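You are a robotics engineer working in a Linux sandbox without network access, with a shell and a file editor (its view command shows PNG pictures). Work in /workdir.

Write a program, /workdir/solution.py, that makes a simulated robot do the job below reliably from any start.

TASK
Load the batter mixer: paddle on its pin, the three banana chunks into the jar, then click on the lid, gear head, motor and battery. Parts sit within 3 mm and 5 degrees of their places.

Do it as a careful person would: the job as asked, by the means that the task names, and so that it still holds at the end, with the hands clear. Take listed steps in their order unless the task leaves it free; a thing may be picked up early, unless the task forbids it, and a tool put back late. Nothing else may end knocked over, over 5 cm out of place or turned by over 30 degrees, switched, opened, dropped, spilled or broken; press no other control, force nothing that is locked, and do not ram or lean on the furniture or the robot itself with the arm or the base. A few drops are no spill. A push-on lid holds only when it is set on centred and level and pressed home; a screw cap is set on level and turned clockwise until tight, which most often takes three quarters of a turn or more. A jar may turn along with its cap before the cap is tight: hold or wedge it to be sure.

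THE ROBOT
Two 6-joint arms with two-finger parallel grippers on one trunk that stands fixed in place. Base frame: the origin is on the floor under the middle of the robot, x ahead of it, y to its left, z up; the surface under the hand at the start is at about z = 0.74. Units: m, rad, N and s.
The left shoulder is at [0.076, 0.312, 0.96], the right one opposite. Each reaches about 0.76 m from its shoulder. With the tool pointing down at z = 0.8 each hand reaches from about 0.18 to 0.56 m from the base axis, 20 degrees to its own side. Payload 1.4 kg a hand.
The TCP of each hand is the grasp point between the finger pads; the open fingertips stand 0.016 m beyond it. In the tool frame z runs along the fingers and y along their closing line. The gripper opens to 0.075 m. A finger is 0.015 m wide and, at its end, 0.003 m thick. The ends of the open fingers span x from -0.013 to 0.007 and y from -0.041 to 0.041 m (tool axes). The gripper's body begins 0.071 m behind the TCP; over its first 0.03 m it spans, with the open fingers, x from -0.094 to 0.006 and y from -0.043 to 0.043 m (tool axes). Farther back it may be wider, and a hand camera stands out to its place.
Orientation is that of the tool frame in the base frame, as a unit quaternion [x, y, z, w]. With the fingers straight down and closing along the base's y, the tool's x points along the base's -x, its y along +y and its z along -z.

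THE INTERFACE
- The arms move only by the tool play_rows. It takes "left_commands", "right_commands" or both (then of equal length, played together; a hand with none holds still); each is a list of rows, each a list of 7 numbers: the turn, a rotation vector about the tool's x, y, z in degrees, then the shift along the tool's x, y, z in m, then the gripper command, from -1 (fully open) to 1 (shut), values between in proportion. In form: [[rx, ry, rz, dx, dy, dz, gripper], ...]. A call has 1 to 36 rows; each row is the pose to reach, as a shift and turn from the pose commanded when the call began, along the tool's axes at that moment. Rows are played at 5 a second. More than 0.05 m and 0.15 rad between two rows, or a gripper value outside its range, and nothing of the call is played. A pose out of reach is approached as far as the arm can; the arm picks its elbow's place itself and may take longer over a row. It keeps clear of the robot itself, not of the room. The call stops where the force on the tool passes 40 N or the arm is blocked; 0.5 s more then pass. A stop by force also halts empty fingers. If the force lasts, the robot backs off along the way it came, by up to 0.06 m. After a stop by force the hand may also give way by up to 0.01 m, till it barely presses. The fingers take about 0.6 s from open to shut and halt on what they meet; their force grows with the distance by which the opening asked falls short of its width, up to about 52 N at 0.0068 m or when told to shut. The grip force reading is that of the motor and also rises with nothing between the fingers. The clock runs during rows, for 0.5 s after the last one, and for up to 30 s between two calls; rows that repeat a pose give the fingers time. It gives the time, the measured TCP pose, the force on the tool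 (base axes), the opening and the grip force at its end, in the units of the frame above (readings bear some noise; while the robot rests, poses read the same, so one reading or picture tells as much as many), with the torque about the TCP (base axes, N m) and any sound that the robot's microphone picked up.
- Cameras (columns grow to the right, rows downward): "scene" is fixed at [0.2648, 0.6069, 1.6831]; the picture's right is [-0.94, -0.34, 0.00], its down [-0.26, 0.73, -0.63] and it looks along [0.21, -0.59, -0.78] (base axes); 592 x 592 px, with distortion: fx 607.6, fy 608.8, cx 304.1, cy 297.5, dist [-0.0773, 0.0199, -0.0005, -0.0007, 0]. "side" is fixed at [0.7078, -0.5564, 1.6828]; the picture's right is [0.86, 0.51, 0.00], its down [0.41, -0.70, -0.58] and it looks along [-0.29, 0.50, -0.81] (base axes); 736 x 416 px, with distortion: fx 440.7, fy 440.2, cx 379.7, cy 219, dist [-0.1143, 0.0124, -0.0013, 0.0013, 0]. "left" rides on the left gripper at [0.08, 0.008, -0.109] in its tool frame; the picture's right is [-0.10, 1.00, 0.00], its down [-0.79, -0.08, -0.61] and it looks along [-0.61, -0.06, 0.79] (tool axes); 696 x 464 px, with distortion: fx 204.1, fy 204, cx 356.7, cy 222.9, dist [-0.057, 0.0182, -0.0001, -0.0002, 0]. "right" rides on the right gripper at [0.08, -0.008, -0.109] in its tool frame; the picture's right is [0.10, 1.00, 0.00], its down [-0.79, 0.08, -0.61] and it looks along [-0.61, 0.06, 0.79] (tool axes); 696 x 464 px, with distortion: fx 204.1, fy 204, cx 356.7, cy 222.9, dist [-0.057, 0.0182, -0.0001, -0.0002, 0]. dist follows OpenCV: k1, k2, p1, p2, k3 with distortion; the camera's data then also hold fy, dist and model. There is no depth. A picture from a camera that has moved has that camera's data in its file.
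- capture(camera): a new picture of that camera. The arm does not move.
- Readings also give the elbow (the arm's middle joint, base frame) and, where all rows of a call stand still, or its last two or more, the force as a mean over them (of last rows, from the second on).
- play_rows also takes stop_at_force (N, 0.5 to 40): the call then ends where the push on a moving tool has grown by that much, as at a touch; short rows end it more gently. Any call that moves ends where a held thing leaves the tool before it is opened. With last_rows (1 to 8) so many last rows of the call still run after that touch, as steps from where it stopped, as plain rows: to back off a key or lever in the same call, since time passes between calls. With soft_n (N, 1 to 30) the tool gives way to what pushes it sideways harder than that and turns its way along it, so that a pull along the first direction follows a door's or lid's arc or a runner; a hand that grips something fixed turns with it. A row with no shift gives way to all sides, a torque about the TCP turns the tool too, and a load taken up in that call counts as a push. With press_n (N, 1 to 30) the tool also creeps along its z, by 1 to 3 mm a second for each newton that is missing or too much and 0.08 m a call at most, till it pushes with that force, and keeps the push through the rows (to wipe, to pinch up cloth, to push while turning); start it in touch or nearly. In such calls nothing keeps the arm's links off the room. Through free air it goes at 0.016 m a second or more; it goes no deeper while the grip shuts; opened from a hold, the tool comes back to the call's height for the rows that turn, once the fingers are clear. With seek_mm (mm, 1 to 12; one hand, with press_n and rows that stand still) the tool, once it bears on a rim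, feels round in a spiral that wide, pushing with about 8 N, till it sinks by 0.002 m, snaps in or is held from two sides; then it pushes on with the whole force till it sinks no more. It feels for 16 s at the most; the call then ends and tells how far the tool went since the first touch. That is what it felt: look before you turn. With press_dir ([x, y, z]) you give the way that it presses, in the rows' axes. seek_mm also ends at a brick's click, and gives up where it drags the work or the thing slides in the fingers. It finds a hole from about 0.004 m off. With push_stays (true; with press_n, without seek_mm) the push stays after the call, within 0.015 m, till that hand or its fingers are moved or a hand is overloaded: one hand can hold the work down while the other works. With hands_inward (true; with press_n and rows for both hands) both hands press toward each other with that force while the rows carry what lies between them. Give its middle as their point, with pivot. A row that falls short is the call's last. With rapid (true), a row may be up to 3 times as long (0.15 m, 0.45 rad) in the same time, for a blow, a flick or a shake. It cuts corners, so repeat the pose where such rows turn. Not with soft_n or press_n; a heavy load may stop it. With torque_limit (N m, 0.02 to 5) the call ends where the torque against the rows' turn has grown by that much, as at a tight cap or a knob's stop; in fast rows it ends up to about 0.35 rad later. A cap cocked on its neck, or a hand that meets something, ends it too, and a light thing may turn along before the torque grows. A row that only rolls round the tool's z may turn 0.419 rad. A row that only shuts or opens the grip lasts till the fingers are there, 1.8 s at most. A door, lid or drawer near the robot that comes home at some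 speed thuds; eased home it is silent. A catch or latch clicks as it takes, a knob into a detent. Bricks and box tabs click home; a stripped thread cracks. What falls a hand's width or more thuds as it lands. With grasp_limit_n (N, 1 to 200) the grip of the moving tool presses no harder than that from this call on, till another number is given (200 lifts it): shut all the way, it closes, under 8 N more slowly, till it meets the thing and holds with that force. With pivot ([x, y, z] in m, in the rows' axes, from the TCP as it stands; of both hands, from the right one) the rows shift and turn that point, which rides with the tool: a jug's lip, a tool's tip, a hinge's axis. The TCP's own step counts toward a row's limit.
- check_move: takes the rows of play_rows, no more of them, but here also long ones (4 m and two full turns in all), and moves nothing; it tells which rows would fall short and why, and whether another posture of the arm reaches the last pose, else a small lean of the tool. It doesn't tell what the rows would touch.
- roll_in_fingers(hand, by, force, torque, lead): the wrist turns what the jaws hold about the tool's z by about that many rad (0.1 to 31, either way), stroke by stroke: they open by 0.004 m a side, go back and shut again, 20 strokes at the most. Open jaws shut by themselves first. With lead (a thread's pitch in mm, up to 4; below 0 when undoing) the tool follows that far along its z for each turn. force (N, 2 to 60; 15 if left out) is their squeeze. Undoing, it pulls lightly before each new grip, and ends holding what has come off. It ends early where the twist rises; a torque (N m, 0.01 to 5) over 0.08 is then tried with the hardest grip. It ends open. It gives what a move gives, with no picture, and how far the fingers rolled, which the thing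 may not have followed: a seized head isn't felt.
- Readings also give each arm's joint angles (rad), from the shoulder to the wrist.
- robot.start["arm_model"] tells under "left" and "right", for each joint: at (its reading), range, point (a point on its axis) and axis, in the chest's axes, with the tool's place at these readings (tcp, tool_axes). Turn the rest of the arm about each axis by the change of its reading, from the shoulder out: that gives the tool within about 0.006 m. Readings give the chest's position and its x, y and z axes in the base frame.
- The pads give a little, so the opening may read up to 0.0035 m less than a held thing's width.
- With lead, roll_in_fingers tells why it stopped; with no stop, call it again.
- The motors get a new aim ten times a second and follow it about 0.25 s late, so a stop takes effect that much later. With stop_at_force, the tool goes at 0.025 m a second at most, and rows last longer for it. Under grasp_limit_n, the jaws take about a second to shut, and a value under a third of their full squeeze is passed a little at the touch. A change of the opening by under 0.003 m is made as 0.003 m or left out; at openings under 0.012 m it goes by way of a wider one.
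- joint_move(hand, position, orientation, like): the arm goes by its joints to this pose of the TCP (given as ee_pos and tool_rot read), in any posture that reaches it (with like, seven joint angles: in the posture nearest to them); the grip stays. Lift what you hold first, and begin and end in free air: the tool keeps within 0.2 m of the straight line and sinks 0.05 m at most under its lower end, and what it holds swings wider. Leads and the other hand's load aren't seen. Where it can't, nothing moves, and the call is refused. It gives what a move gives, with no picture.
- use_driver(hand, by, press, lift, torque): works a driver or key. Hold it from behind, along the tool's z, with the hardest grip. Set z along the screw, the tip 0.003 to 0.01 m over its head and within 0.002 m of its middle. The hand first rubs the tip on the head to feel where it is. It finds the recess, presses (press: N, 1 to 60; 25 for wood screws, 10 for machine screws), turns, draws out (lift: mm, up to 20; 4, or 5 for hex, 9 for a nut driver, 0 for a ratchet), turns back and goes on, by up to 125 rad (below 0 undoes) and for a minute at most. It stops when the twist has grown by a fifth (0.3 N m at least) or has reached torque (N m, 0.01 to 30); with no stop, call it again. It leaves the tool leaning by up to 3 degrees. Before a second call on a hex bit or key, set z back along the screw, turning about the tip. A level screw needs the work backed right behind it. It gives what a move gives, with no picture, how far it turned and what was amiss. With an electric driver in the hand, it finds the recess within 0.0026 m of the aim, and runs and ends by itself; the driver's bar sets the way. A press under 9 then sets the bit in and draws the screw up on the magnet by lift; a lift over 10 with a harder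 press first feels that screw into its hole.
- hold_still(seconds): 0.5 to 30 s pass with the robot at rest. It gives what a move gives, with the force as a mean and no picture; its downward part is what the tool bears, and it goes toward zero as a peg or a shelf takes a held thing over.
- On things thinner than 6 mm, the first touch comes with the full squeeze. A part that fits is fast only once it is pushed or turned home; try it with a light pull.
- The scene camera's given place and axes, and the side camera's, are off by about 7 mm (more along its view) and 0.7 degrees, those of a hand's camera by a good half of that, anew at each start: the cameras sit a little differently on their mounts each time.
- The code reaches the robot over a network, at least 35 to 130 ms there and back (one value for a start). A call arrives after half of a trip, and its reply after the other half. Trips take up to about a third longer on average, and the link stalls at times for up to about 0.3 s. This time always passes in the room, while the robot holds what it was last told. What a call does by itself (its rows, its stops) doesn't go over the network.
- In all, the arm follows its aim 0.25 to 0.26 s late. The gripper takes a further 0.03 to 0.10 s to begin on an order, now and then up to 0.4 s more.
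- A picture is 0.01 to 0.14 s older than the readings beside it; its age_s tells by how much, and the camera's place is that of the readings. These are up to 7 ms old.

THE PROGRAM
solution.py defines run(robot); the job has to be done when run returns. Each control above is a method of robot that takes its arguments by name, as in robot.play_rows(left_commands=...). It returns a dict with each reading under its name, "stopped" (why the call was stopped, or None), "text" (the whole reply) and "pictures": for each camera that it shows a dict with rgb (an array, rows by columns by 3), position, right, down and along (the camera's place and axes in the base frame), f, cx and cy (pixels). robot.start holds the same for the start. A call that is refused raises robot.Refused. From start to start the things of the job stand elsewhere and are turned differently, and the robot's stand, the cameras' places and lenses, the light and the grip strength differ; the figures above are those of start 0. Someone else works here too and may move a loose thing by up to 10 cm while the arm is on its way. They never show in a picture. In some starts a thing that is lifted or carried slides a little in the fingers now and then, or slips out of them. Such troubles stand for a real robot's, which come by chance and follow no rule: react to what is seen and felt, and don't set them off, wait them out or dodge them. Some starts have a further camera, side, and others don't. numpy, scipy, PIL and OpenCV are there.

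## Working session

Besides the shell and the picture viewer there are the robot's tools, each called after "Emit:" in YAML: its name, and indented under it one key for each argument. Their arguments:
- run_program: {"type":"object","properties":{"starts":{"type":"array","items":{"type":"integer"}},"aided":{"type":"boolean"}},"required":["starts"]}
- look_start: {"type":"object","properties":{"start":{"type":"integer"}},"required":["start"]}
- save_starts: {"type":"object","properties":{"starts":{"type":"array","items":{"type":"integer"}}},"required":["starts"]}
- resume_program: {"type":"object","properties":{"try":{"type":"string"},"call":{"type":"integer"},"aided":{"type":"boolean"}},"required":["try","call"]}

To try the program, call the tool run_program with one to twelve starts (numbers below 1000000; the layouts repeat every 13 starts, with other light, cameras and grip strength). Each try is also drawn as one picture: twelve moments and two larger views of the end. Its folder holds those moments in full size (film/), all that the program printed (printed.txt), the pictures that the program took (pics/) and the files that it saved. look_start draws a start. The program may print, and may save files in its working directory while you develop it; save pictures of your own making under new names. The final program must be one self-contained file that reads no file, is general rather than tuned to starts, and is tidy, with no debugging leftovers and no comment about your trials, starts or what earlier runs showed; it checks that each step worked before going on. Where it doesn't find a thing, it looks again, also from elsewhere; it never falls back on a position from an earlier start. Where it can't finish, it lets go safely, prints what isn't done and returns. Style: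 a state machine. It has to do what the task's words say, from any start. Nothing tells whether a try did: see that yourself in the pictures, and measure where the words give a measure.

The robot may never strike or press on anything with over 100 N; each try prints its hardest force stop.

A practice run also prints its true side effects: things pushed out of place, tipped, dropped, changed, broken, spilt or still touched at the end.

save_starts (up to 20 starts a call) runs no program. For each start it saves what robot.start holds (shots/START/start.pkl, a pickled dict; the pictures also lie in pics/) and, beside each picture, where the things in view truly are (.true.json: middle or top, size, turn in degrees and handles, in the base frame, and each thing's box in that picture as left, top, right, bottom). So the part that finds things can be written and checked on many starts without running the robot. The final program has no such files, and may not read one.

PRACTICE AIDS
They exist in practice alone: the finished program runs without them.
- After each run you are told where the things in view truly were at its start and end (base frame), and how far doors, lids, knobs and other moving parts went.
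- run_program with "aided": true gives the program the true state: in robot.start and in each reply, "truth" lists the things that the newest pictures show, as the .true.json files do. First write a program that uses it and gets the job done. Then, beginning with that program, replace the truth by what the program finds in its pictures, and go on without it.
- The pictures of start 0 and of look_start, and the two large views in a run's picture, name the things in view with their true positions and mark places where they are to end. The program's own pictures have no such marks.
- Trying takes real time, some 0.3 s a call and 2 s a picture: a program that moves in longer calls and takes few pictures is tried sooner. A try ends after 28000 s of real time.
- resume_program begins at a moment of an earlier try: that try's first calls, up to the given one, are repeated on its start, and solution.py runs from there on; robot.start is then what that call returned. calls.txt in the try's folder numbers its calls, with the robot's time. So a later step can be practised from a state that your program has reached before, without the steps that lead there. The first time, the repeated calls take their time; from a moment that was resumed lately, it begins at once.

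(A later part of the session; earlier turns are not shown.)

```bash
cd /workdir; cat src/p5_plan.py
```

```text
# ---------------------------------------------------------------- planning

OTHER = {"left": "right", "right": "left"}
SPINS = np.array([pose(rz(angle)) for angle in np.arange(36) * 10 * DEG])
HAND_CORNERS = {side: np.vstack([PALM.corners, CUFF.corners, CAMERA_CASE[side].corners]) for side in SIDES}
DETOURS = np.pad([(-0.15, 0, 0), (-0.3, 0.1, 0.1), (-0.3, 0.3, 0), (-0.55, 0.25, 0.2), (-0.6, 0.6, -0.1), (-0.9, 0.6, 0.2),
                  (0, -0.3, 0.3), (0, -0.6, 0.6)], ((0, 0), (1, 2)))
ROOMY_LOW, ROOMY_HIGH = np.array([[-1.3, -1.43, 0.52, -1.43, 0.44, -1.96], [1.3, 1.95, 2.85, 1.43, 2.7, 1.96]])
LEAFLET_FOOT, LEAFLET_LEAN, LEAST_REACH = 0.135, 0.35, 0.22
STAGING_COST, HOVER, ABOVE = 2.0, 4 * MM, 30 * MM

Pick = namedtuple("Pick", "cost side grasp opening staged")


def lookout(side, inward, reach, height, tilt):
    """Joint angles with the hand swung in toward the robot's middle and leaning forward, both by degrees."""
    heading = SIDES[side] * inward * DEG
    place = shoulder(side) * [1, 1, 0] + [reach * np.cos(heading), reach * np.sin(heading), height]
    return solve_joints(side, pose(leaning(heading, tilt * DEG), place))


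PARKED = {side: lookout(side, 0, 0.33, 0.97, 32) for side in SIDES}


def strain(q):
    """How awkward postures are; without end where they leave no room for corrections."""
    roomy = ((q > ROOMY_LOW) & (q < ROOMY_HIGH)).all(axis=-1)
    cost = (0.6 * (q[..., 4] - np.pi / 2) ** 2 + 0.15 * q[..., 5] ** 2 + 4 * np.maximum(1.0 - q[..., 2], 0) ** 2
            + np.maximum(q[..., 2] - 2.3, 0) ** 2)
    return np.where(roomy, cost, np.inf)


def crowding(slack):
    cost = 0.4 * np.maximum(1 - slack / (5 * MM), 0) ** 2 + np.maximum(-slack / MM, 0)
    return np.where(slack > -7 * MM, cost, np.inf)


class Room:
    """What one arm has to keep clear of, at some opening and perhaps with a thing in hand."""

    def __init__(self, scene, side, width, skip=(), others=None, close=()):
        self.side, self.width, self.board = side, width, inverse(scene.board)
        tool = scene.tools[side]
        things = [thing for thing in scene.things() if thing not in skip]
        held = [apply(thing.local, thing.shape.skin) for thing in things if thing.parent is tool]
        self.load = held[0] if held else np.zeros((0, 3))
        self.things = [(thing.shape, inverse(thing.pose()), apply(thing.pose(), thing.shape.skin), thing.middle(),
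                        0 if thing.kind is SAUCER or thing in close else 5 * MM)
                       for thing in things if thing.parent is not tool]
        other = scene.tools[OTHER[side]]
        others = [other.joints + other.local] if others is None else others
        self.blocks = [(block, inverse(T), apply(T, block.middle)) for q in others for block, T in arm_blocks(other.side, q, OPENING)]
        self.leaflet = max([LEAFLET_FOOT] + [apply(self.board, each[2])[:, 0].max() for each in self.things])
        self.tips = np.vstack([apply(place, block.corners) for block, place in gripper_blocks(width)[:4]] + [HAND_CORNERS[side]])

    def floor_slack(self, points, margins):
        local = apply(self.board, points)
        behind = self.leaflet + LEAFLET_LEAN * local[..., 2] - local[..., 0] + 10 * MM + np.maximum(abs(local[..., 1]) - 0.36, 0)
        gaps = [points[..., 2] - TABLE_TOP, BOARD.distance(local), behind, PLINTH.distance(points)]
        return (np.min(gaps, axis=0) - margins).min(axis=-1)

    def rough_slack(self, tools):
        """Room between the hand and the table, board or leaflet, for many tool poses at once."""
        points = np.einsum("nij,kj->nki", tools[:, :3, :3], self.tips) + tools[:, None, :3, 3]
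        return self.floor_slack(points, 0.04 * np.linalg.norm(self.tips, axis=1))

    def slack(self, q):
        """Room to spare round the arm, beyond a margin that grows with the distance from the fingers."""
        T, blocks = forward(self.side, q), arm_blocks(self.side, q, self.width)
        points = np.vstack([apply(place, block.points) for block, place in blocks] + [apply(T, self.load)])
        margins = np.minimum(0.04 * np.linalg.norm(points - T[:3, 3], axis=1), 15 * MM)
        slack = min(self.floor_slack(points, margins), np.hypot(*(T[:3, 3] - shoulder(self.side))[:2]) - LEAST_REACH, 40 * MM)
        for shape, back, skin, middle, berth in self.things:
            near = np.linalg.norm(points - middle, axis=1) < 0.08 + max(shape.height / 2, 0.05)
            if near.any():
                gaps = [block.distance(apply(inverse(place), skin)).min() - margin * MM
                        for (block, place), margin in zip(blocks, (0, 1, 0, 1, 3, 4, 4))]
                slack = min(slack, min(*gaps, (shape.distance(apply(back, points[near])) - margins[near]).min()) - berth)
        for block, back, middle in self.blocks:
            near = np.linalg.norm(points - middle, axis=1) < block.span + 0.07
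            if near.any():
                slack = min(slack, block.distance(apply(back, points[near])).min() - 25 * MM)
        return slack

    def rough_cost(self, ways, extra=0.0):
        """For rows of tool poses, what it costs to reach all of a row, leaving the things aside."""
        cost = np.zeros(ways.shape[:-3]) + extra
        for stage in range(ways.shape[-3]):
            left = np.isfinite(cost)
            cost[left] += strain(solve_joints(self.side, ways[left, stage])) / ways.shape[-3]
        left = np.isfinite(cost)
        cost[left] += crowding(self.rough_slack(ways[left, 0]))
        return cost

    def choose(self, ways, extra=0.0, check=None, tries=150):
        """Of rows of tool poses, the cheapest whose poses are all clear: (cost, index), or (inf, None)."""
        rough, best = self.rough_cost(ways, extra), (np.inf, None)
        for i in np.argsort(rough)[:tries]:
            if rough[i] >= best[0]:
                break
            cost = rough[i]
            for q in solve_joints(self.side, ways[i]):
                if cost < best[0]:
                    cost += 0.5 * crowding(self.slack(q))
            if cost < best[0] and check:
                cost += check(i)
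            best = min(best, (cost, i), key=lambda each: each[0])
        return best

    def route(self, start, goal):
        """Joint waypoints to a goal that keep clear of everything, or None."""
        ends = [(forward(self.side, q)[:3, 3], min(self.slack(q), 20 * MM) - 2 * MM) for q in (start, goal)]

        def clear(a, b):
            points = np.linspace(a, b, int(2.5 * steps_between(self.side, a, b)) + 2)[1:]
            for q in points[np.argsort(np.arange(len(points)) % 4)]:
                place = forward(self.side, q)[:3, 3]
                if self.slack(q) < min(18 * MM, *(slack + 0.1 * np.linalg.norm(place - end) for end, slack in ends)):
                    return False
            return True

        def detours(q, moves):
            points = np.clip(q + moves, JOINT_LOW + 0.1, JOINT_HIGH - 0.1)
            return [q] + [point for point in points if clear(q, point)]

        if clear(start, goal):
            return [goal]
        shuffle = np.random.default_rng(0).normal
        for moves in (DETOURS, *(DETOURS * shuffle(1, 0.3, DETOURS.shape) + shuffle(0, 0.2, DETOURS.shape) for _ in range(4))):
            pairs = sorted(itertools.product(detours(start, moves), detours(goal, moves)),
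                           key=lambda pair: abs(pair[0] - start).sum() + abs(pair[1] - goal).sum())
            for a, b in pairs[1:]:
                if clear(a, b):
                    return [a, b, goal]
        return None


def stand_off(tools):
    """Where the hand looks from before it reaches for a thing."""
    return shifted(tools, 22 * MM * UP - 55 * MM * tools[..., :3, 2])


def lift_height(kind):
    return 50 * MM if kind is PADDLE else 35 * MM


def picking(tools, kind):
    return np.stack([tools, (tools + stand_off(tools)) / 2, stand_off(tools), lifted(tools, lift_height(kind))], axis=-3)


def clear_height(kind):
    """How far over its seat a part is well clear of the jar and of what is on it."""
    return JAR.shape.height - kind.seat + ABOVE / 2 if kind is PADDLE else kind.travel + ABOVE


def seating(tools, kind):
    return np.stack([tools, lifted(tools, clear_height(kind))], axis=-3)


def grasps(kind):
    """Tool poses in a thing's frame, closing across its axis, each with how little it is liked."""
    options = [(pose(leaning(0, lean * DEG), UP * height) @ pose(p=-UP * short * MM),
                0.15 * rank + 0.06 * short + 0.15 * ((abs(lean) - 40) / 30) ** 2)
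               for lean in range(-75, 151, 5)
               for rank, height in enumerate(kind.grip_heights) for short in (0, 5, 10)]
    return np.array([grasp for grasp, _ in options]), np.array([cost for _, cost in options])


def fit_to_press(grasp, leeway):
    """Whether the tool leans so that it can press the thing home and its camera can watch."""
    return abs(np.arctan2(-grasp[2, 0], -grasp[2, 2]) - 47.5 * DEG) < 27.5 * DEG + leeway and abs(grasp[2, 1]) < 0.1


class Planner:
    """Finds how to hold a thing so that it can be fitted, if need be after setting it down another way."""

    def __init__(self, scene, thing):
        self.scene, self.thing, self.kind = scene, thing, thing.kind
        self.grasps, self.liking = grasps(self.kind)
        self.rooms = {side: Room(scene, side, self.kind.opening, [thing], [PARKED[OTHER[side]]], scene.things(JAR))
                      for side in SIDES}
        self.seat = scene.one(JAR).pose() @ pose(p=UP * self.kind.seat)
        self.fitting = {side: np.array([self.fitting_cost(side, grasp) for grasp in self.grasps]) for side in SIDES}
        self.stages = None

    def fitting_cost(self, side, grasp):
        if self.kind is CHUNK:
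            return 0.0 if np.isfinite(self.rooms[side].rough_cost(self.over_jar(side)[:, None])).any() else np.inf
        if not fit_to_press(grasp, 1 * DEG):
            return np.inf
        return 2 * self.rooms[side].choose(seating(self.seat @ SPINS @ grasp, self.kind), tries=3)[0]

    def over_jar(self, side):
        place = apply(self.seat, UP * (JAR.shape.height + 50 * MM))
        return np.array([pose(leaning(bearing(side, place), tilt * DEG), place) for tilt in (30, 50, 65)])

    def staging_places(self):
        """Free poses on the table before the board, each with what it costs to go on from there."""
        if self.stages is None:
            turns = [rz(angle) @ ry(90 * DEG) @ rz(90 * DEG) for angle in np.arange(12) * 30 * DEG] * (self.kind is not LID)
            turns += [np.eye(3)] * (self.kind is not PADDLE)
            spots = apply(self.scene.board, [(-0.19, y, 0) for y in np.arange(-3, 4) * 0.1]) * [1, 1, 0]
            others = [thing.middle() * [1, 1, 0] for thing in self.scene.things() if thing is not self.thing]
            spots = [spot for spot in spots if all(np.linalg.norm(spot - other) > 0.125 for other in others)]
            skin = self.kind.shape.skin
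            places = np.array([pose(R, spot - R[:, 2] * self.kind.shape.height / 2 * [1, 1, 0]
                                    + UP * (TABLE_TOP - (skin @ R[2]).min())) for spot in spots for R in turns])
            onward = np.full(len(places), np.inf)
            for side in SIDES:
                total = self.liking + self.fitting[side]
                for i in np.argsort(total)[:min(12, np.isfinite(total).sum())]:
                    onward = np.minimum(onward, total[i] + self.staging_costs(side, places, self.grasps[i]).min(axis=1))
            self.stages = places[np.isfinite(onward)], onward[np.isfinite(onward)]
        return self.stages

    def staging_costs(self, side, places, grasp):
        return self.rooms[side].rough_cost(picking(places[:, None] @ SPINS @ grasp, self.kind)[:, :, ::2])

    def holds(self):
        """Tool poses round the thing as it rests, with each one's grasp and how far it is off square."""
        T = self.thing.pose()
        lying = abs(T[2, 2]) < 0.5
        if lying:
            T = T @ pose(rz(np.arctan2(T[2, 1], T[2, 0])))
        tools, grasp = (T @ SPINS @ self.grasps[:, None]).reshape(-1, 4, 4), np.repeat(np.arange(len(self.grasps)), len(SPINS))
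        keep = (tools[:, 2, 2] < -0.2) & (abs(tools[:, 2, 1]) < 0.55)
        skews = np.repeat([0, -10, 10, -20, 20, -27, 27] if lying else [0], keep.sum())
        tools, grasp = np.resize(tools[keep], (len(skews), 4, 4)), np.resize(grasp[keep], len(skews))
        for skew in set(skews):
            tools[skews == skew, :3, :3] = rz(skew * DEG) @ tools[skews == skew, :3, :3]
        return tools, grasp, abs(skews)

    def pick(self, hand=None, like=None):
        """The cheapest way to take the thing up, or None; if given, with that hand and turned much like that pose."""
        (tools, grasp, skews), options = self.holds(), []
        if hand:
            alike = np.einsum("nij,ij->n", tools[:, :3, :3], like[:3, :3]) > 1 + 2 * np.cos(13 * DEG)
            tools, grasp, skews = tools[alike], grasp[alike], skews[alike]
        ways = picking(tools, self.kind)
        for staged, side in itertools.product((False, True), [hand] if hand else SIDES):
            if staged and (any(each.cost < STAGING_COST + 1 for each in options) or not len(self.staging_places()[0])):
                break
            opening = OPENING if staged and self.kind.grip_radius > 20 * MM else self.kind.opening
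            room = Room(self.scene, side, opening, others=[PARKED[OTHER[side]]], close=[self.thing])
            if staged:
                (places, onward), known = self.staging_places(), {}

                def later(i):
                    if grasp[i] not in known:
                        known[grasp[i]] = (self.staging_costs(side, places, self.grasps[grasp[i]]).min(axis=1) + onward).min()
                    return known[grasp[i]] - onward.min()

                cost, index = room.choose(ways, STAGING_COST + onward.min() + self.liking[grasp] + 0.04 * skews, later, 1500)
            else:
                cost, index = room.choose(ways, np.where(skews, np.inf, (self.liking + self.fitting[side])[grasp]), tries=600)
            if index is not None:
                options.append(Pick(cost, side, inverse(self.thing.pose()) @ tools[index], opening, staged))
        return min(options, key=lambda each: each.cost, default=None)

    def seat_pose(self, side):
        """The pose of the tool with the held thing on its seat, or None if this hold will not do."""
        grasp = inverse(self.thing.local)
        ways = seating(self.seat @ SPINS @ grasp, self.kind)
        cost, index = self.rooms[side].choose(ways)
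        return ways[index, 0] if cost < 6 and fit_to_press(grasp, 10 * DEG) else None

    def stage_pose(self, side):
        """The pose of the tool with the held thing set down for a better grasp, or None."""
        places, onward = self.staging_places()
        if not len(places):
            return None
        places = (places[:, None] @ SPINS).reshape(-1, 4, 4)
        rise = TABLE_TOP - (places[:, 2, :3] @ self.kind.shape.skin.T).min(axis=1) - places[:, 2, 3]
        ways = picking(lifted(places, rise[:, None]) @ inverse(self.thing.local), self.kind)
        index = self.rooms[side].choose(ways, np.repeat(onward, len(SPINS)) + rise / (10 * MM))[1]
        return None if index is None else ways[index, 0]


def drop_pose(scene, side, chunk, taken):
    """A low tool pose from which a chunk falls into the jar away from the paddle and from earlier chunks."""
    jar, room = scene.one(JAR).pose(), Room(scene, side, 2 * CHUNK.grip_radius + 6 * MM, close=scene.things(JAR))
    in_hand, heading = apply(chunk.local, UP * CHUNK.shape.height / 2), bearing(side, jar[:3, 3])
    tools, costs = [], []
    for around, depth, swing, tilt in itertools.product(range(0, 360, 20), (30, 20, 10, 0), (-30, 0, 30), range(15, 70, 10)):
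        spot = rz(around * DEG) @ [29 * MM, 0, JAR.shape.height - depth * MM]
        R = leaning(heading + swing * DEG, tilt * DEG)
        tools.append(pose(R, apply(jar, spot) - R @ in_hand))
        costs.append(0.025 * (30 - depth) + sum(3 * max(0, 1 - np.hypot(*(spot - each)[:2]) / (40 * MM)) for each in taken))
    tools = np.array(tools)
    index = room.choose(np.stack([tools, shifted(tools, UP * 20 * MM), shifted(tools, UP * 65 * MM)], 1), np.array(costs), tries=500)[1]
    return None if index is None else tools[index]


def vantage(scene, side, target, others, across, best_dip):
    """Joint angles from which a hand's camera sees a place from near by, clear of some postures of the other arm.

    It looks as nearly as it can at right angles to the direction `across`, and down by `best_dip` degrees.
    """
    room, mount = Room(scene, side, OPENING, others=others), inverse(camera_mount(side))
    screens = [(block, inverse(T)) for block, T in arm_blocks(OTHER[side], others[0], 50 * MM)]
    ring = target + 20 * MM * SPINS[::6, :3, 0]
    cameras, costs = [], []
    for heading, dip, distance, aside in itertools.product(np.arange(-130, 131, 10) * DEG, (14, 26, 40),
                                                           (0.16, 0.19, 0.22, 0.26, 0.31), (-32, -16, 0, 16, 32)):
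        sight = rz(heading) @ ry(dip * DEG)[:, 0]
        R = rz(heading + aside * DEG) @ ry((70 + dip) * DEG) @ rz(90 * DEG)
        cameras.append(pose(R, target - sight * distance))
        skew = max(abs(np.cross(unit(across * [1, 1, 0]), rz(heading)[:, 0])[2]), 0.1)
        costs.append(8 * distance / skew + 0.012 * abs(dip - best_dip) + 0.003 * abs(aside))

    def hidden(i):
        return 2 * np.any([block.hides(apply(back, ring), apply(back, cameras[i][:3, 3])) for block, back in screens], axis=0).mean()

    tools = np.array(cameras) @ mount
    index = room.choose(tools[:, None], np.array(costs), hidden, tries=600)[1]
    return None if index is None else solve_joints(side, tools[index])
```

```bash
cd /workdir; cat src/p6_task.py
```

```text
# ---------------------------------------------------------------- the job

STEPS = (PADDLE, CHUNK, CHUNK, CHUNK, LID, GEAR, MOTOR, BATTERY)
SEARCH_ORDER = (JAR, LID, MOTOR, BATTERY, GEAR, SAUCER, PADDLE, CHUNK)
LOOKOUTS = ((30, 0.36, 0.96, 32), (-22, 0.36, 0.96, 30), (5, 0.45, 0.95, 25), (0, 0.27, 1.0, 0), (45, 0.27, 1.0, 5),
            (-40, 0.27, 1.0, 5))
NEAR = 0.33
PRESSES, HELD_PRESS = (6, 11, 16, 20, 24, 28, 33), 14
JAR_INSIDE = np.array([(x, y, 42 * MM) for x, y in square(46 * MM, 3 * MM) if np.hypot(x, y) < 46 * MM])
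ALLOWANCES = (0, 0, 1.3, -1.3, 2.5, -2.5)
MOST_SETBACKS, MOST_APPROACHES = 8, 16


class Job:
    """A state machine: each state is a method that returns the next one, or None at the end."""

    def __init__(self, robot):
        self.body = Body(robot)
        self.scene, self.arms = self.body.scene, self.body.arms
        self.arm = self.arms["left"]
        self.steps, self.drops, self.fallen, self.phantoms = list(STEPS), [], set(), []
        self.thing = self.pick = self.origin = self.home = None
        self.setbacks = self.approaches = self.misses = self.regrips = 0

    def run(self):
        state = self.survey
        while state:
            try:
                state = state()
            except Setback as setback:
                print(f"Setback: {setback}")
                self.setbacks += 1
                state = None if state == self.give_up else self.recover if self.setbacks <= MOST_SETBACKS else self.give_up

    # ------------------------------------------------------------ getting about

    @property
    def helper(self):
        return self.arms[OTHER[self.arm.side]]

    def travel(self, arm, goal):
        if abs(goal - arm.joints).max() > 2 * DEG:
            path = Room(self.scene, arm.side, arm.width).route(arm.joints, goal)
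            if path is None:
                raise Setback(f"no free way for the {arm.side} arm")
            arm.follow(path, 0.5 if arm.weight else 0.8)

    def travel_to(self, arm, T):
        goal = solve_joints(arm.side, T)
        if np.isnan(goal).any():
            raise Setback(f"out of the {arm.side} arm's reach")
        self.travel(arm, goal)

    def park(self, *arms):
        for arm in arms:
            self.travel(arm, PARKED[arm.side])

    def back_off(self):
        self.arm.go(stand_off(self.arm.pose()), pace=0.4)

    def get_clear(self):
        """Draw the hand out of where it is: straight up with a load, else backward and up."""
        arm, T = self.arm, self.arm.pose()
        room = Room(self.scene, arm.side, arm.width)
        way = UP * 60 * MM if self.holds() else (stand_off(T) - T)[:3, 3]
        paths = [straight(arm.side, T, shifted(T, share * way)) for share in (0, 0.4, 0.7, 1, 1.4, 1.8)]
        paths = [path for path in paths if path is not None]
        if paths:
            arm.follow(max(paths, key=lambda path: min(room.slack(path[-1]), 12 * MM)), 0.2)

    # ------------------------------------------------------------ finding things

    @property
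    def jar(self):
        return self.scene.one(JAR)

    def loose(self, *kinds):
        return [thing for thing in self.scene.things() if thing.parent is None and thing.kind in kinds]

    def missing(self):
        wanted = self.steps + [JAR]
        return [kind for kind in SEARCH_ORDER if len(self.scene.things(kind)) < wanted.count(kind)]

    def both_pictures(self):
        return [self.body.picture(arm.side) for arm in (self.arm, self.helper)]

    def look(self, side, but=None):
        """Take a picture, place the camera by the things at rest in it, and follow up those that have been moved."""
        picture = self.body.picture(side)
        eye = picture.frame.pose()[:3, 3]
        for thing in self.loose(*SEARCH_ORDER):
            distance = np.linalg.norm(thing.middle() - eye)
            if thing is not but and distance < SIGHT and self.scene.refit(picture, thing) == 0 and distance < NEAR:
                self.scene.find_again([picture], thing)
        return picture

    def may_lie(self, kind):
        """A test of the places where a kind of thing is to be looked for."""
        board, saucer = self.scene.board, self.scene.one(SAUCER)

        def allowed(grid):
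            free = grid[..., 0] < 0.72 if board is None else (grid - board[:2, 3]) @ board[:2, 0] < BOARD_SIZE[0] + 25 * MM
            if kind is CHUNK and saucer and kind not in self.fallen:
                free = within(saucer.middle(), 70 * MM)(grid)
            for phantom in self.phantoms:
                free = free & ~(within(phantom.middle(), 25 * MM)(grid) & (phantom.kind is kind))
            return free

        return allowed

    def gather(self, pictures, kinds):
        """Look in pictures for what is missing of some kinds."""
        for kind in kinds:
            while kind in self.missing() or (kind is SAUCER and CHUNK in self.missing() and not self.scene.one(SAUCER)):
                thing = self.scene.find(pictures, kind, self.may_lie(kind), kind in self.fallen)
                if thing is None:
                    break
                for picture in pictures:
                    self.scene.refit(picture, thing)

    def search(self, kinds):
        """Look from one place after another till nothing of some kinds is missing."""
        for view in (None, *LOOKOUTS):
            for side, arm in self.arms.items():
                if not set(kinds) & set(self.missing()):
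                    return
                goal = PARKED[side] if view is None else lookout(side, *view)
                self.park(self.arms[OTHER[side]])
                if Room(self.scene, side, OPENING).slack(goal) > 10 * MM:
                    self.travel(arm, goal)
                    self.gather([self.look(side)], SEARCH_ORDER)

    # ------------------------------------------------------------ checks

    def holds(self):
        return bool(self.thing) and self.thing.parent is self.arm.tool and self.arm.grips()

    def check_hold(self, picture, doubt=1.0):
        """Measure how the thing lies in the fingers, where it may have slid or swung. Returns whether it shows."""
        scene, thing, T = self.scene, self.thing, self.arm.pose()
        if not self.holds():
            raise Setback(f"the {thing.kind.name} has left the fingers")
        saved, start, fits = scene.save(), thing.local, []
        for swing, spread in ((0, doubt), (0, 4), (15, 3), (-15, 3), (30, 3), (-30, 3), (50, 4), (-50, 4)):
            thing.local = pose(ry(swing * DEG)) @ start
            scene.loosen(thing, spread * np.array([1.5, 0.3, 1.5]) * MM, spread * np.array([1, 2, 1]) * DEG, T[:3, 3], T[:3, :3])
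            fits.append(((scene.refit(picture, thing, TRACKED) or 0) * (0.55 if swing else 0.85 if fits else 1), scene.save()))
            scene.restore(saved)
            if max(quality for quality, _ in fits) > (0.5 if len(fits) > 1 else 0.7):
                break
        quality, best = max(fits, key=lambda each: each[0])
        if quality:
            scene.restore(best)
        return quality > 0

    def check_jar(self, pictures):
        """Make sure of the jar's place. Returns how far it is from where it was thought to be."""
        before = self.jar.pose()
        self.scene.loosen(self.jar, [1.5 * MM, 1.5 * MM, 0], 0)
        fits = [self.scene.refit(picture, self.jar, TRACKED) for picture in pictures]
        if max(fit or 0 for fit in fits) < JAR.enough and not self.scene.find_again(pictures, self.jar) and not any(fits):
            raise Setback("the jar is not where it was")
        return np.linalg.norm((self.jar.pose() - before)[:3, 3])

    def measure(self, doubt=0.3):
        """Both cameras measure the held thing against the jar. Returns how far the jar has moved."""
        pictures = self.both_pictures()
        seen = self.check_hold(pictures[0], doubt)
        moved, T = self.check_jar(pictures), self.arm.pose()
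        self.scene.loosen(self.thing, [1.2 * MM, 0, 1.2 * MM], [0, 1.5 * DEG, 0], T[:3, 3], T[:3, :3])
        if not (self.scene.refit(pictures[1], self.thing, TRACKED) or seen):
            raise Setback(f"the {self.thing.kind.name} does not show between the fingers")
        return moved

    def jar_contents(self, picture):
        """The brightness with which the inside of the jar shows, point by point."""
        pixels = picture.project(apply(inverse(picture.frame.pose()) @ self.jar.pose(), JAR_INSIDE))
        return np.log(picture.sample(picture.smooth, pixels[None])[0, :, :2].mean(axis=1) + 6) * picture.contains(pixels)

    def seat(self):
        return self.jar.pose() @ pose(p=UP * self.thing.kind.seat)

    def offset(self):
        """How far the thing's foot is beside and above its seat, and its tilt."""
        T = inverse(self.seat()) @ self.thing.pose()
        return np.hypot(*T[:2, 3]), T[2, 3], angle_between(T[:3, 2], UP)

    # ------------------------------------------------------------ handling

    def tool_for(self, foot):
        """The tool pose that stands the held thing along the jar's axis, with its foot at a point."""
        T = self.thing.pose()
        return pose(turn_between(T[:3, 2], self.jar.pose()[:3, 2]) @ T[:3, :3], foot) @ inverse(self.thing.local)

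    def hover(self, gap):
        """The tool pose with the held thing a gap short of entering, from which it comes to its seat level."""
        side, seat = self.arm.side, self.seat()[:3, 3]
        q = sunk(side, self.arm.line(self.tool_for(seat))[-1], seat, UP * self.thing.kind.travel)
        q[1] += gap / jacobian(side, q, seat)[2, 1]
        return forward(side, q)

    def close_on(self, thing):
        """Shut the fingers on a thing, which lines its axis up between them."""
        arm, width = self.arm, 2 * thing.kind.grip_radius
        if thing.kind is CHUNK:
            arm.pinch(width - 1 * MM)
        else:
            arm.set_opening(0)
        if not (arm.grips() and -7 * MM < arm.width - width < 9 * MM):
            arm.set_opening(self.pick.opening)
            raise Setback(f"the fingers missed the {thing.kind.name}")
        self.scene.attach(thing, arm.tool)
        axis = thing.local[:3, 2]
        crossing = thing.local[:3, 3] - axis * (thing.local[:3, 3] @ axis)
        if arm.width < width + 1 * MM:
            thing.local = pose(turn_between(axis, axis * [1, 0, 1]), crossing * [1, 0, 1]) @ shifted(thing.local, -crossing)

    def let_go(self, opening):
        self.arm.weight = 0
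        self.scene.attach(self.thing, None)
        self.arm.set_opening(opening)

    def set_down(self):
        """Set the held thing down on a free place, or else where it was taken from."""
        arm, thing = self.arm, self.thing
        goal = Planner(self.scene, thing).stage_pose(arm.side) if self.jar else None
        place = self.origin if goal is None else goal @ thing.local
        self.travel_to(arm, lifted(place @ inverse(thing.local), lift_height(thing.kind)))
        self.check_hold(self.look(arm.side))
        T = thing.pose()
        goal = pose(turn_between(T[:3, 2], place[:3, 2]) @ T[:3, :3], place[:3, 3]) @ inverse(thing.local)
        arm.go(lifted(goal, 8 * MM), tolerance=1.5 * MM)
        self.home = sunk(arm.side, arm.joints, thing.middle(), -UP * 11 * MM)
        arm.glide(self.home, 6)
        arm.weight = 0
        arm.push(self.home, thing.middle(), [0.5, 0.5])
        self.let_go(OPENING)
        self.back_off()

    def next_step(self):
        self.steps.pop(0)
        self.thing = None
        self.setbacks = self.approaches = self.regrips = 0
        return self.choose

    # ------------------------------------------------------------ states

    def survey(self):
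        for side, arm in self.arms.items():
            arm.hold_here()
            arm.follow([PARKED[side]])
        pictures = [self.body.picture(side) for side in SIDES]
        for side, picture in zip(SIDES, pictures):
            self.scene.align_camera(picture, side)
        self.gather(pictures, [JAR, SAUCER])
        self.scene.find_board(pictures)
        self.gather(pictures, SEARCH_ORDER)
        self.search(SEARCH_ORDER)
        return self.choose

    def choose(self):
        if not self.steps:
            return self.finish
        kind = self.steps[0]
        if not (self.jar and self.loose(kind)):
            self.search([JAR, kind])
        if not (self.jar and self.loose(kind)):
            self.fallen.add(kind)
            self.phantoms = []
            raise Setback(f"no {kind.name if self.jar else 'jar'} in sight")
        self.thing = min(self.loose(kind), key=lambda thing: thing.middle()[0])
        return self.approach

    def approach(self):
        scene, thing, kind = self.scene, self.thing, self.thing.kind
        self.approaches += 1
        self.pick = Planner(scene, thing).pick()
        if self.pick is None or self.approaches > MOST_APPROACHES:
            scene.remove(thing)
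            raise Setback(f"no way to take up the {kind.name}")
        self.arm, planned, middle = self.arms[self.pick.side], thing.pose(), thing.middle()
        self.park(self.helper)
        self.arm.set_opening(self.pick.opening)
        self.travel_to(self.arm, stand_off(planned @ self.pick.grasp))
        self.thing = scene.find_again([self.look(self.arm.side, thing)], thing, kind in self.fallen)
        if self.thing is None:
            scene.remove(thing)
            self.phantoms.append(thing)
            self.fallen.add(kind)
            raise Setback(f"the {kind.name} is not where it was")
        if np.linalg.norm(self.thing.middle() - middle) > 12 * MM or angle_between(self.thing.pose()[:3, 2], planned[:3, 2]) > 12 * DEG:
            return self.approach
        pick = Planner(scene, self.thing).pick(self.arm.side, planned @ self.pick.grasp)
        if pick is None or pick.cost > self.pick.cost + 1:
            return self.approach
        self.pick = pick
        return self.grasp

    def grasp(self):
        scene, arm, thing, kind = self.scene, self.arm, self.thing, self.thing.kind
        for _ in range(3):
            arm.go(thing.pose() @ self.pick.grasp, tolerance=1 * MM)
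            scene.loosen(thing, [1.5 * MM, 1.5 * MM, 0], 0.3 * DEG, thing.middle())
            if not scene.refit(self.body.picture(arm.side), thing, 0.9 * kind.enough):
                raise Setback(f"the {kind.name} is not between the fingers")
            if np.linalg.norm((thing.pose() @ self.pick.grasp - arm.pose())[:3, 3]) < 2.5 * MM:
                break
        self.origin = thing.pose()
        if kind is PADDLE and self.origin[2, 2] > 0.9 and not scene.one(PEG):
            scene.add(Thing(PEG, self.origin))
        self.close_on(thing)
        arm.weight = kind.weight
        arm.go(lifted(arm.pose(), lift_height(kind)))
        self.check_hold(self.body.picture(arm.side))
        return self.carry

    def carry(self):
        if self.thing.kind is CHUNK:
            return self.drop
        goal = None if self.pick.staged else Planner(self.scene, self.thing).seat_pose(self.arm.side)
        if goal is None:
            return self.stage
        self.travel_to(self.arm, lifted(goal, clear_height(self.thing.kind)))
        return self.align

    def stage(self):
        self.set_down()
        self.fallen.add(self.thing.kind)
        return self.approach

    def drop(self):
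        scene, arm, chunk = self.scene, self.arm, self.thing
        goal = drop_pose(scene, arm.side, chunk, self.drops)
        if goal is None:
            return self.stage
        place = inverse(self.jar.pose()) @ goal @ chunk.local
        self.travel_to(arm, lifted(goal, 65 * MM))
        pictures = self.both_pictures()
        self.check_hold(pictures[0])
        if self.check_jar(pictures) > 10 * MM:
            return self.drop
        before, goal = self.jar_contents(pictures[1]), self.jar.pose() @ place @ inverse(chunk.local)
        arm.go(lifted(goal, 35 * MM), tolerance=1.5 * MM)
        arm.go(goal, tolerance=1.5 * MM)
        self.drops.append(apply(inverse(self.jar.pose()), chunk.middle()))
        self.let_go(2 * CHUNK.grip_radius + 8 * MM)
        scene.remove(chunk)
        arm.go(lifted(goal, 65 * MM))
        change = self.jar_contents(self.body.picture(self.helper.side)) - before
        if np.mean(abs(change - np.median(change)) > 0.1) < 0.0:
            return self.account
        return self.next_step()

    def account(self):
        """A chunk went into the jar's mouth but does not show inside: it counts only if it lies nowhere else."""
        self.fallen.add(CHUNK)
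        self.search([CHUNK])
        return self.next_step() if CHUNK in self.missing() else self.choose

    def align(self):
        scene, arm, kind = self.scene, self.arm, self.thing.kind
        pictures = self.both_pictures()
        self.check_hold(pictures[0])
        if self.check_jar(pictures) > 15 * MM or self.offset()[2] > 12 * DEG:
            self.park(self.helper)
            return self.carry
        entry = apply(self.seat(), UP * kind.travel)
        postures = [arm.line(self.tool_for(foot))[-1] for foot in (entry, self.seat()[:3, 3])] + [arm.joints]
        view = vantage(scene, self.helper.side, entry, postures, entry - pictures[0].frame.pose()[:3, 3],
                       26 if kind is PADDLE else 14)
        if view is not None:
            self.helper.set_opening(OPENING)
            self.travel(self.helper, view)
        foot = apply(self.seat(), UP * (clear_height(kind) - 5 * MM))
        arm.go(self.tool_for(foot), foot, 1.5 * MM)
        self.misses = 0
        return self.aim

    def aim(self):
        """Hold the thing just over its seat; after a miss, a little nearer or farther than it looks right."""
        arm = self.arm
        allowance = rz(bearing(arm.side, self.jar.middle()))[:, 0] * ALLOWANCES[self.misses] * MM
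        for attempt in range(8):
            goal = shifted(self.hover(HOVER + (3 * MM if attempt == 0 else 0)), allowance)
            wanted, T = goal @ self.thing.local, self.thing.pose()
            way_down, miss = jacobian(arm.side, arm.joints, T[:3, 3])[:3, 1], (T - wanted)[:3, 3]
            miss -= way_down * miss[2] / way_down[2]
            if attempt > 1 and np.linalg.norm(miss) < 0.8 * MM and angle_between(T[:3, 2], wanted[:3, 2]) < 1.5 * DEG:
                break
            arm.go(goal, wanted[:3, 3], 0.5 * MM if attempt else 1 * MM)
            if self.measure() > 15 * MM:
                raise Setback("the jar has been moved")
        return self.insert

    def insert(self):
        arm, kind = self.arm, self.thing.kind
        self.body.clicks, height, halts = 0, self.offset()[1], 0
        for _ in range(9):
            if height < kind.travel - 3 * MM or halts == 3:
                break
            arm.nudge(np.eye(6)[1] * 0.55 * DEG)
            before, height = height, self.offset()[1]
            halts = halts + 1 if before - height < 0.5 * MM and height < kind.travel + 2 * MM else 0
        if height > kind.travel - 2 * MM and kind is not BATTERY:
            self.misses += 1
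            if self.misses == len(ALLOWANCES):
                raise Setback(f"the {kind.name} does not find its way in")
            arm.glide(arm.joints - np.eye(6)[1] * 0.8 * DEG, 3)
            return self.aim
        self.home = sunk(arm.side, arm.joints, self.thing.pose()[:3, 3], -UP * height)
        arm.glide(self.home, 2 + int(abs(height) / (2.5 * MM)))
        arm.push(self.home, self.seat()[:3, 3], [1, 1])
        self.measure()
        aside, height, _ = self.offset()
        if aside > (1.8 * MM if height > kind.travel - 3 * MM else 4 * MM):
            raise Setback(f"the {kind.name} did not go in")
        return self.press

    def press(self):
        arm, kind, point = self.arm, self.thing.kind, self.seat()[:3, 3]
        for force in (3,) if kind is PADDLE else PRESSES:
            arm.push(self.home, point, [force - 2, force, force, force, min(force, HELD_PRESS), min(force, HELD_PRESS)])
            if self.body.clicks:
                break
        arm.weight = 0
        arm.push(self.home, point, min(force, HELD_PRESS) * np.array([0.7, 0.4, 0.2, 0.1, 0.04, 0.04]))
        if self.body.clicks:
            return self.release
        self.measure(1)
        if kind is PADDLE and self.offset()[1] < kind.travel / 2:
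            return self.release
        if kind is not PADDLE and self.regrips < 2 and self.offset()[1] < kind.travel:
            return self.regrip
        arm.weight, self.regrips = kind.weight, 0
        raise Setback(f"the {kind.name} did not go home")

    def regrip(self):
        """Let a part that has not clicked settle flat on its seat, and take hold of it anew."""
        arm, thing = self.arm, self.thing
        self.regrips += 1
        goal = self.tool_for(self.seat()[:3, 3] + UP * self.offset()[1])
        self.let_go(thing.kind.opening)
        arm.go(goal, tolerance=0.7 * MM)
        self.scene.loosen(thing, 1.5 * MM, 3 * DEG)
        for picture in self.both_pictures():
            self.scene.refit(picture, thing, TRACKED)
        self.close_on(thing)
        self.measure(1)
        return self.insert

    def release(self):
        scene, thing = self.scene, self.thing
        self.let_go(thing.kind.opening)
        self.back_off()
        pictures = self.both_pictures()
        thing.local = pose(turn_between(thing.local[:3, 2], UP) @ thing.local[:3, :3], self.seat()[:3, 3])
        scene.loosen(thing, 2 * MM, [1 * DEG, 1 * DEG, 6 * DEG])
        seen = [scene.refit(picture, thing, TRACKED) for picture in pictures]
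        self.check_jar(pictures)
        aside, height, _ = self.offset()
        if not (self.body.clicks or (any(seen) and np.hypot(aside, height) < 6 * MM)):
            raise Setback(f"the {thing.kind.name} does not sit in its place")
        scene.join(thing)
        self.park(self.helper, self.arm)
        return self.next_step()

    def recover(self):
        """Get clear of whatever went wrong, and look everything over again."""
        scene, arm, thing, in_jar = self.scene, self.arm, self.thing, False
        if scene.board is None:
            return self.survey
        if thing in scene.things() and thing.parent is arm.tool and not self.holds():
            in_jar = thing.kind is CHUNK and self.jar and within(self.jar.middle(), JAR.shape.radius)(thing.middle()[:2])
            self.fallen.add(thing.kind)
            scene.remove(thing)
            arm.weight = 0
        self.get_clear()
        self.park(self.helper, arm)
        pictures = self.both_pictures()
        for each in self.loose(*SEARCH_ORDER):
            fits = [scene.refit(picture, each) for picture in pictures
                    if np.linalg.norm(each.middle() - picture.frame.pose()[:3, 3]) < SIGHT]
            if 0 in fits and not any(fits) and not scene.find_again(pictures, each):
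                scene.remove(each)
        self.gather(pictures, SEARCH_ORDER)
        if in_jar:
            return self.account
        self.search(SEARCH_ORDER)
        if not self.holds():
            return self.choose
        self.check_hold(self.body.picture(arm.side))
        return self.stage if self.setbacks % 3 == 0 or not self.jar else self.carry

    def finish(self):
        self.park(self.helper, self.arm)
        self.check_jar(self.both_pictures())
        print("The mixer is loaded and put together.")

    def give_up(self):
        print("Not done: " + (", ".join(kind.name for kind in self.steps) or "the last look at the mixer"))
        self.get_clear()
        if self.holds():
            self.set_down()
        self.park(self.helper, self.arm)


def run(robot):
    Job(robot).run()
```

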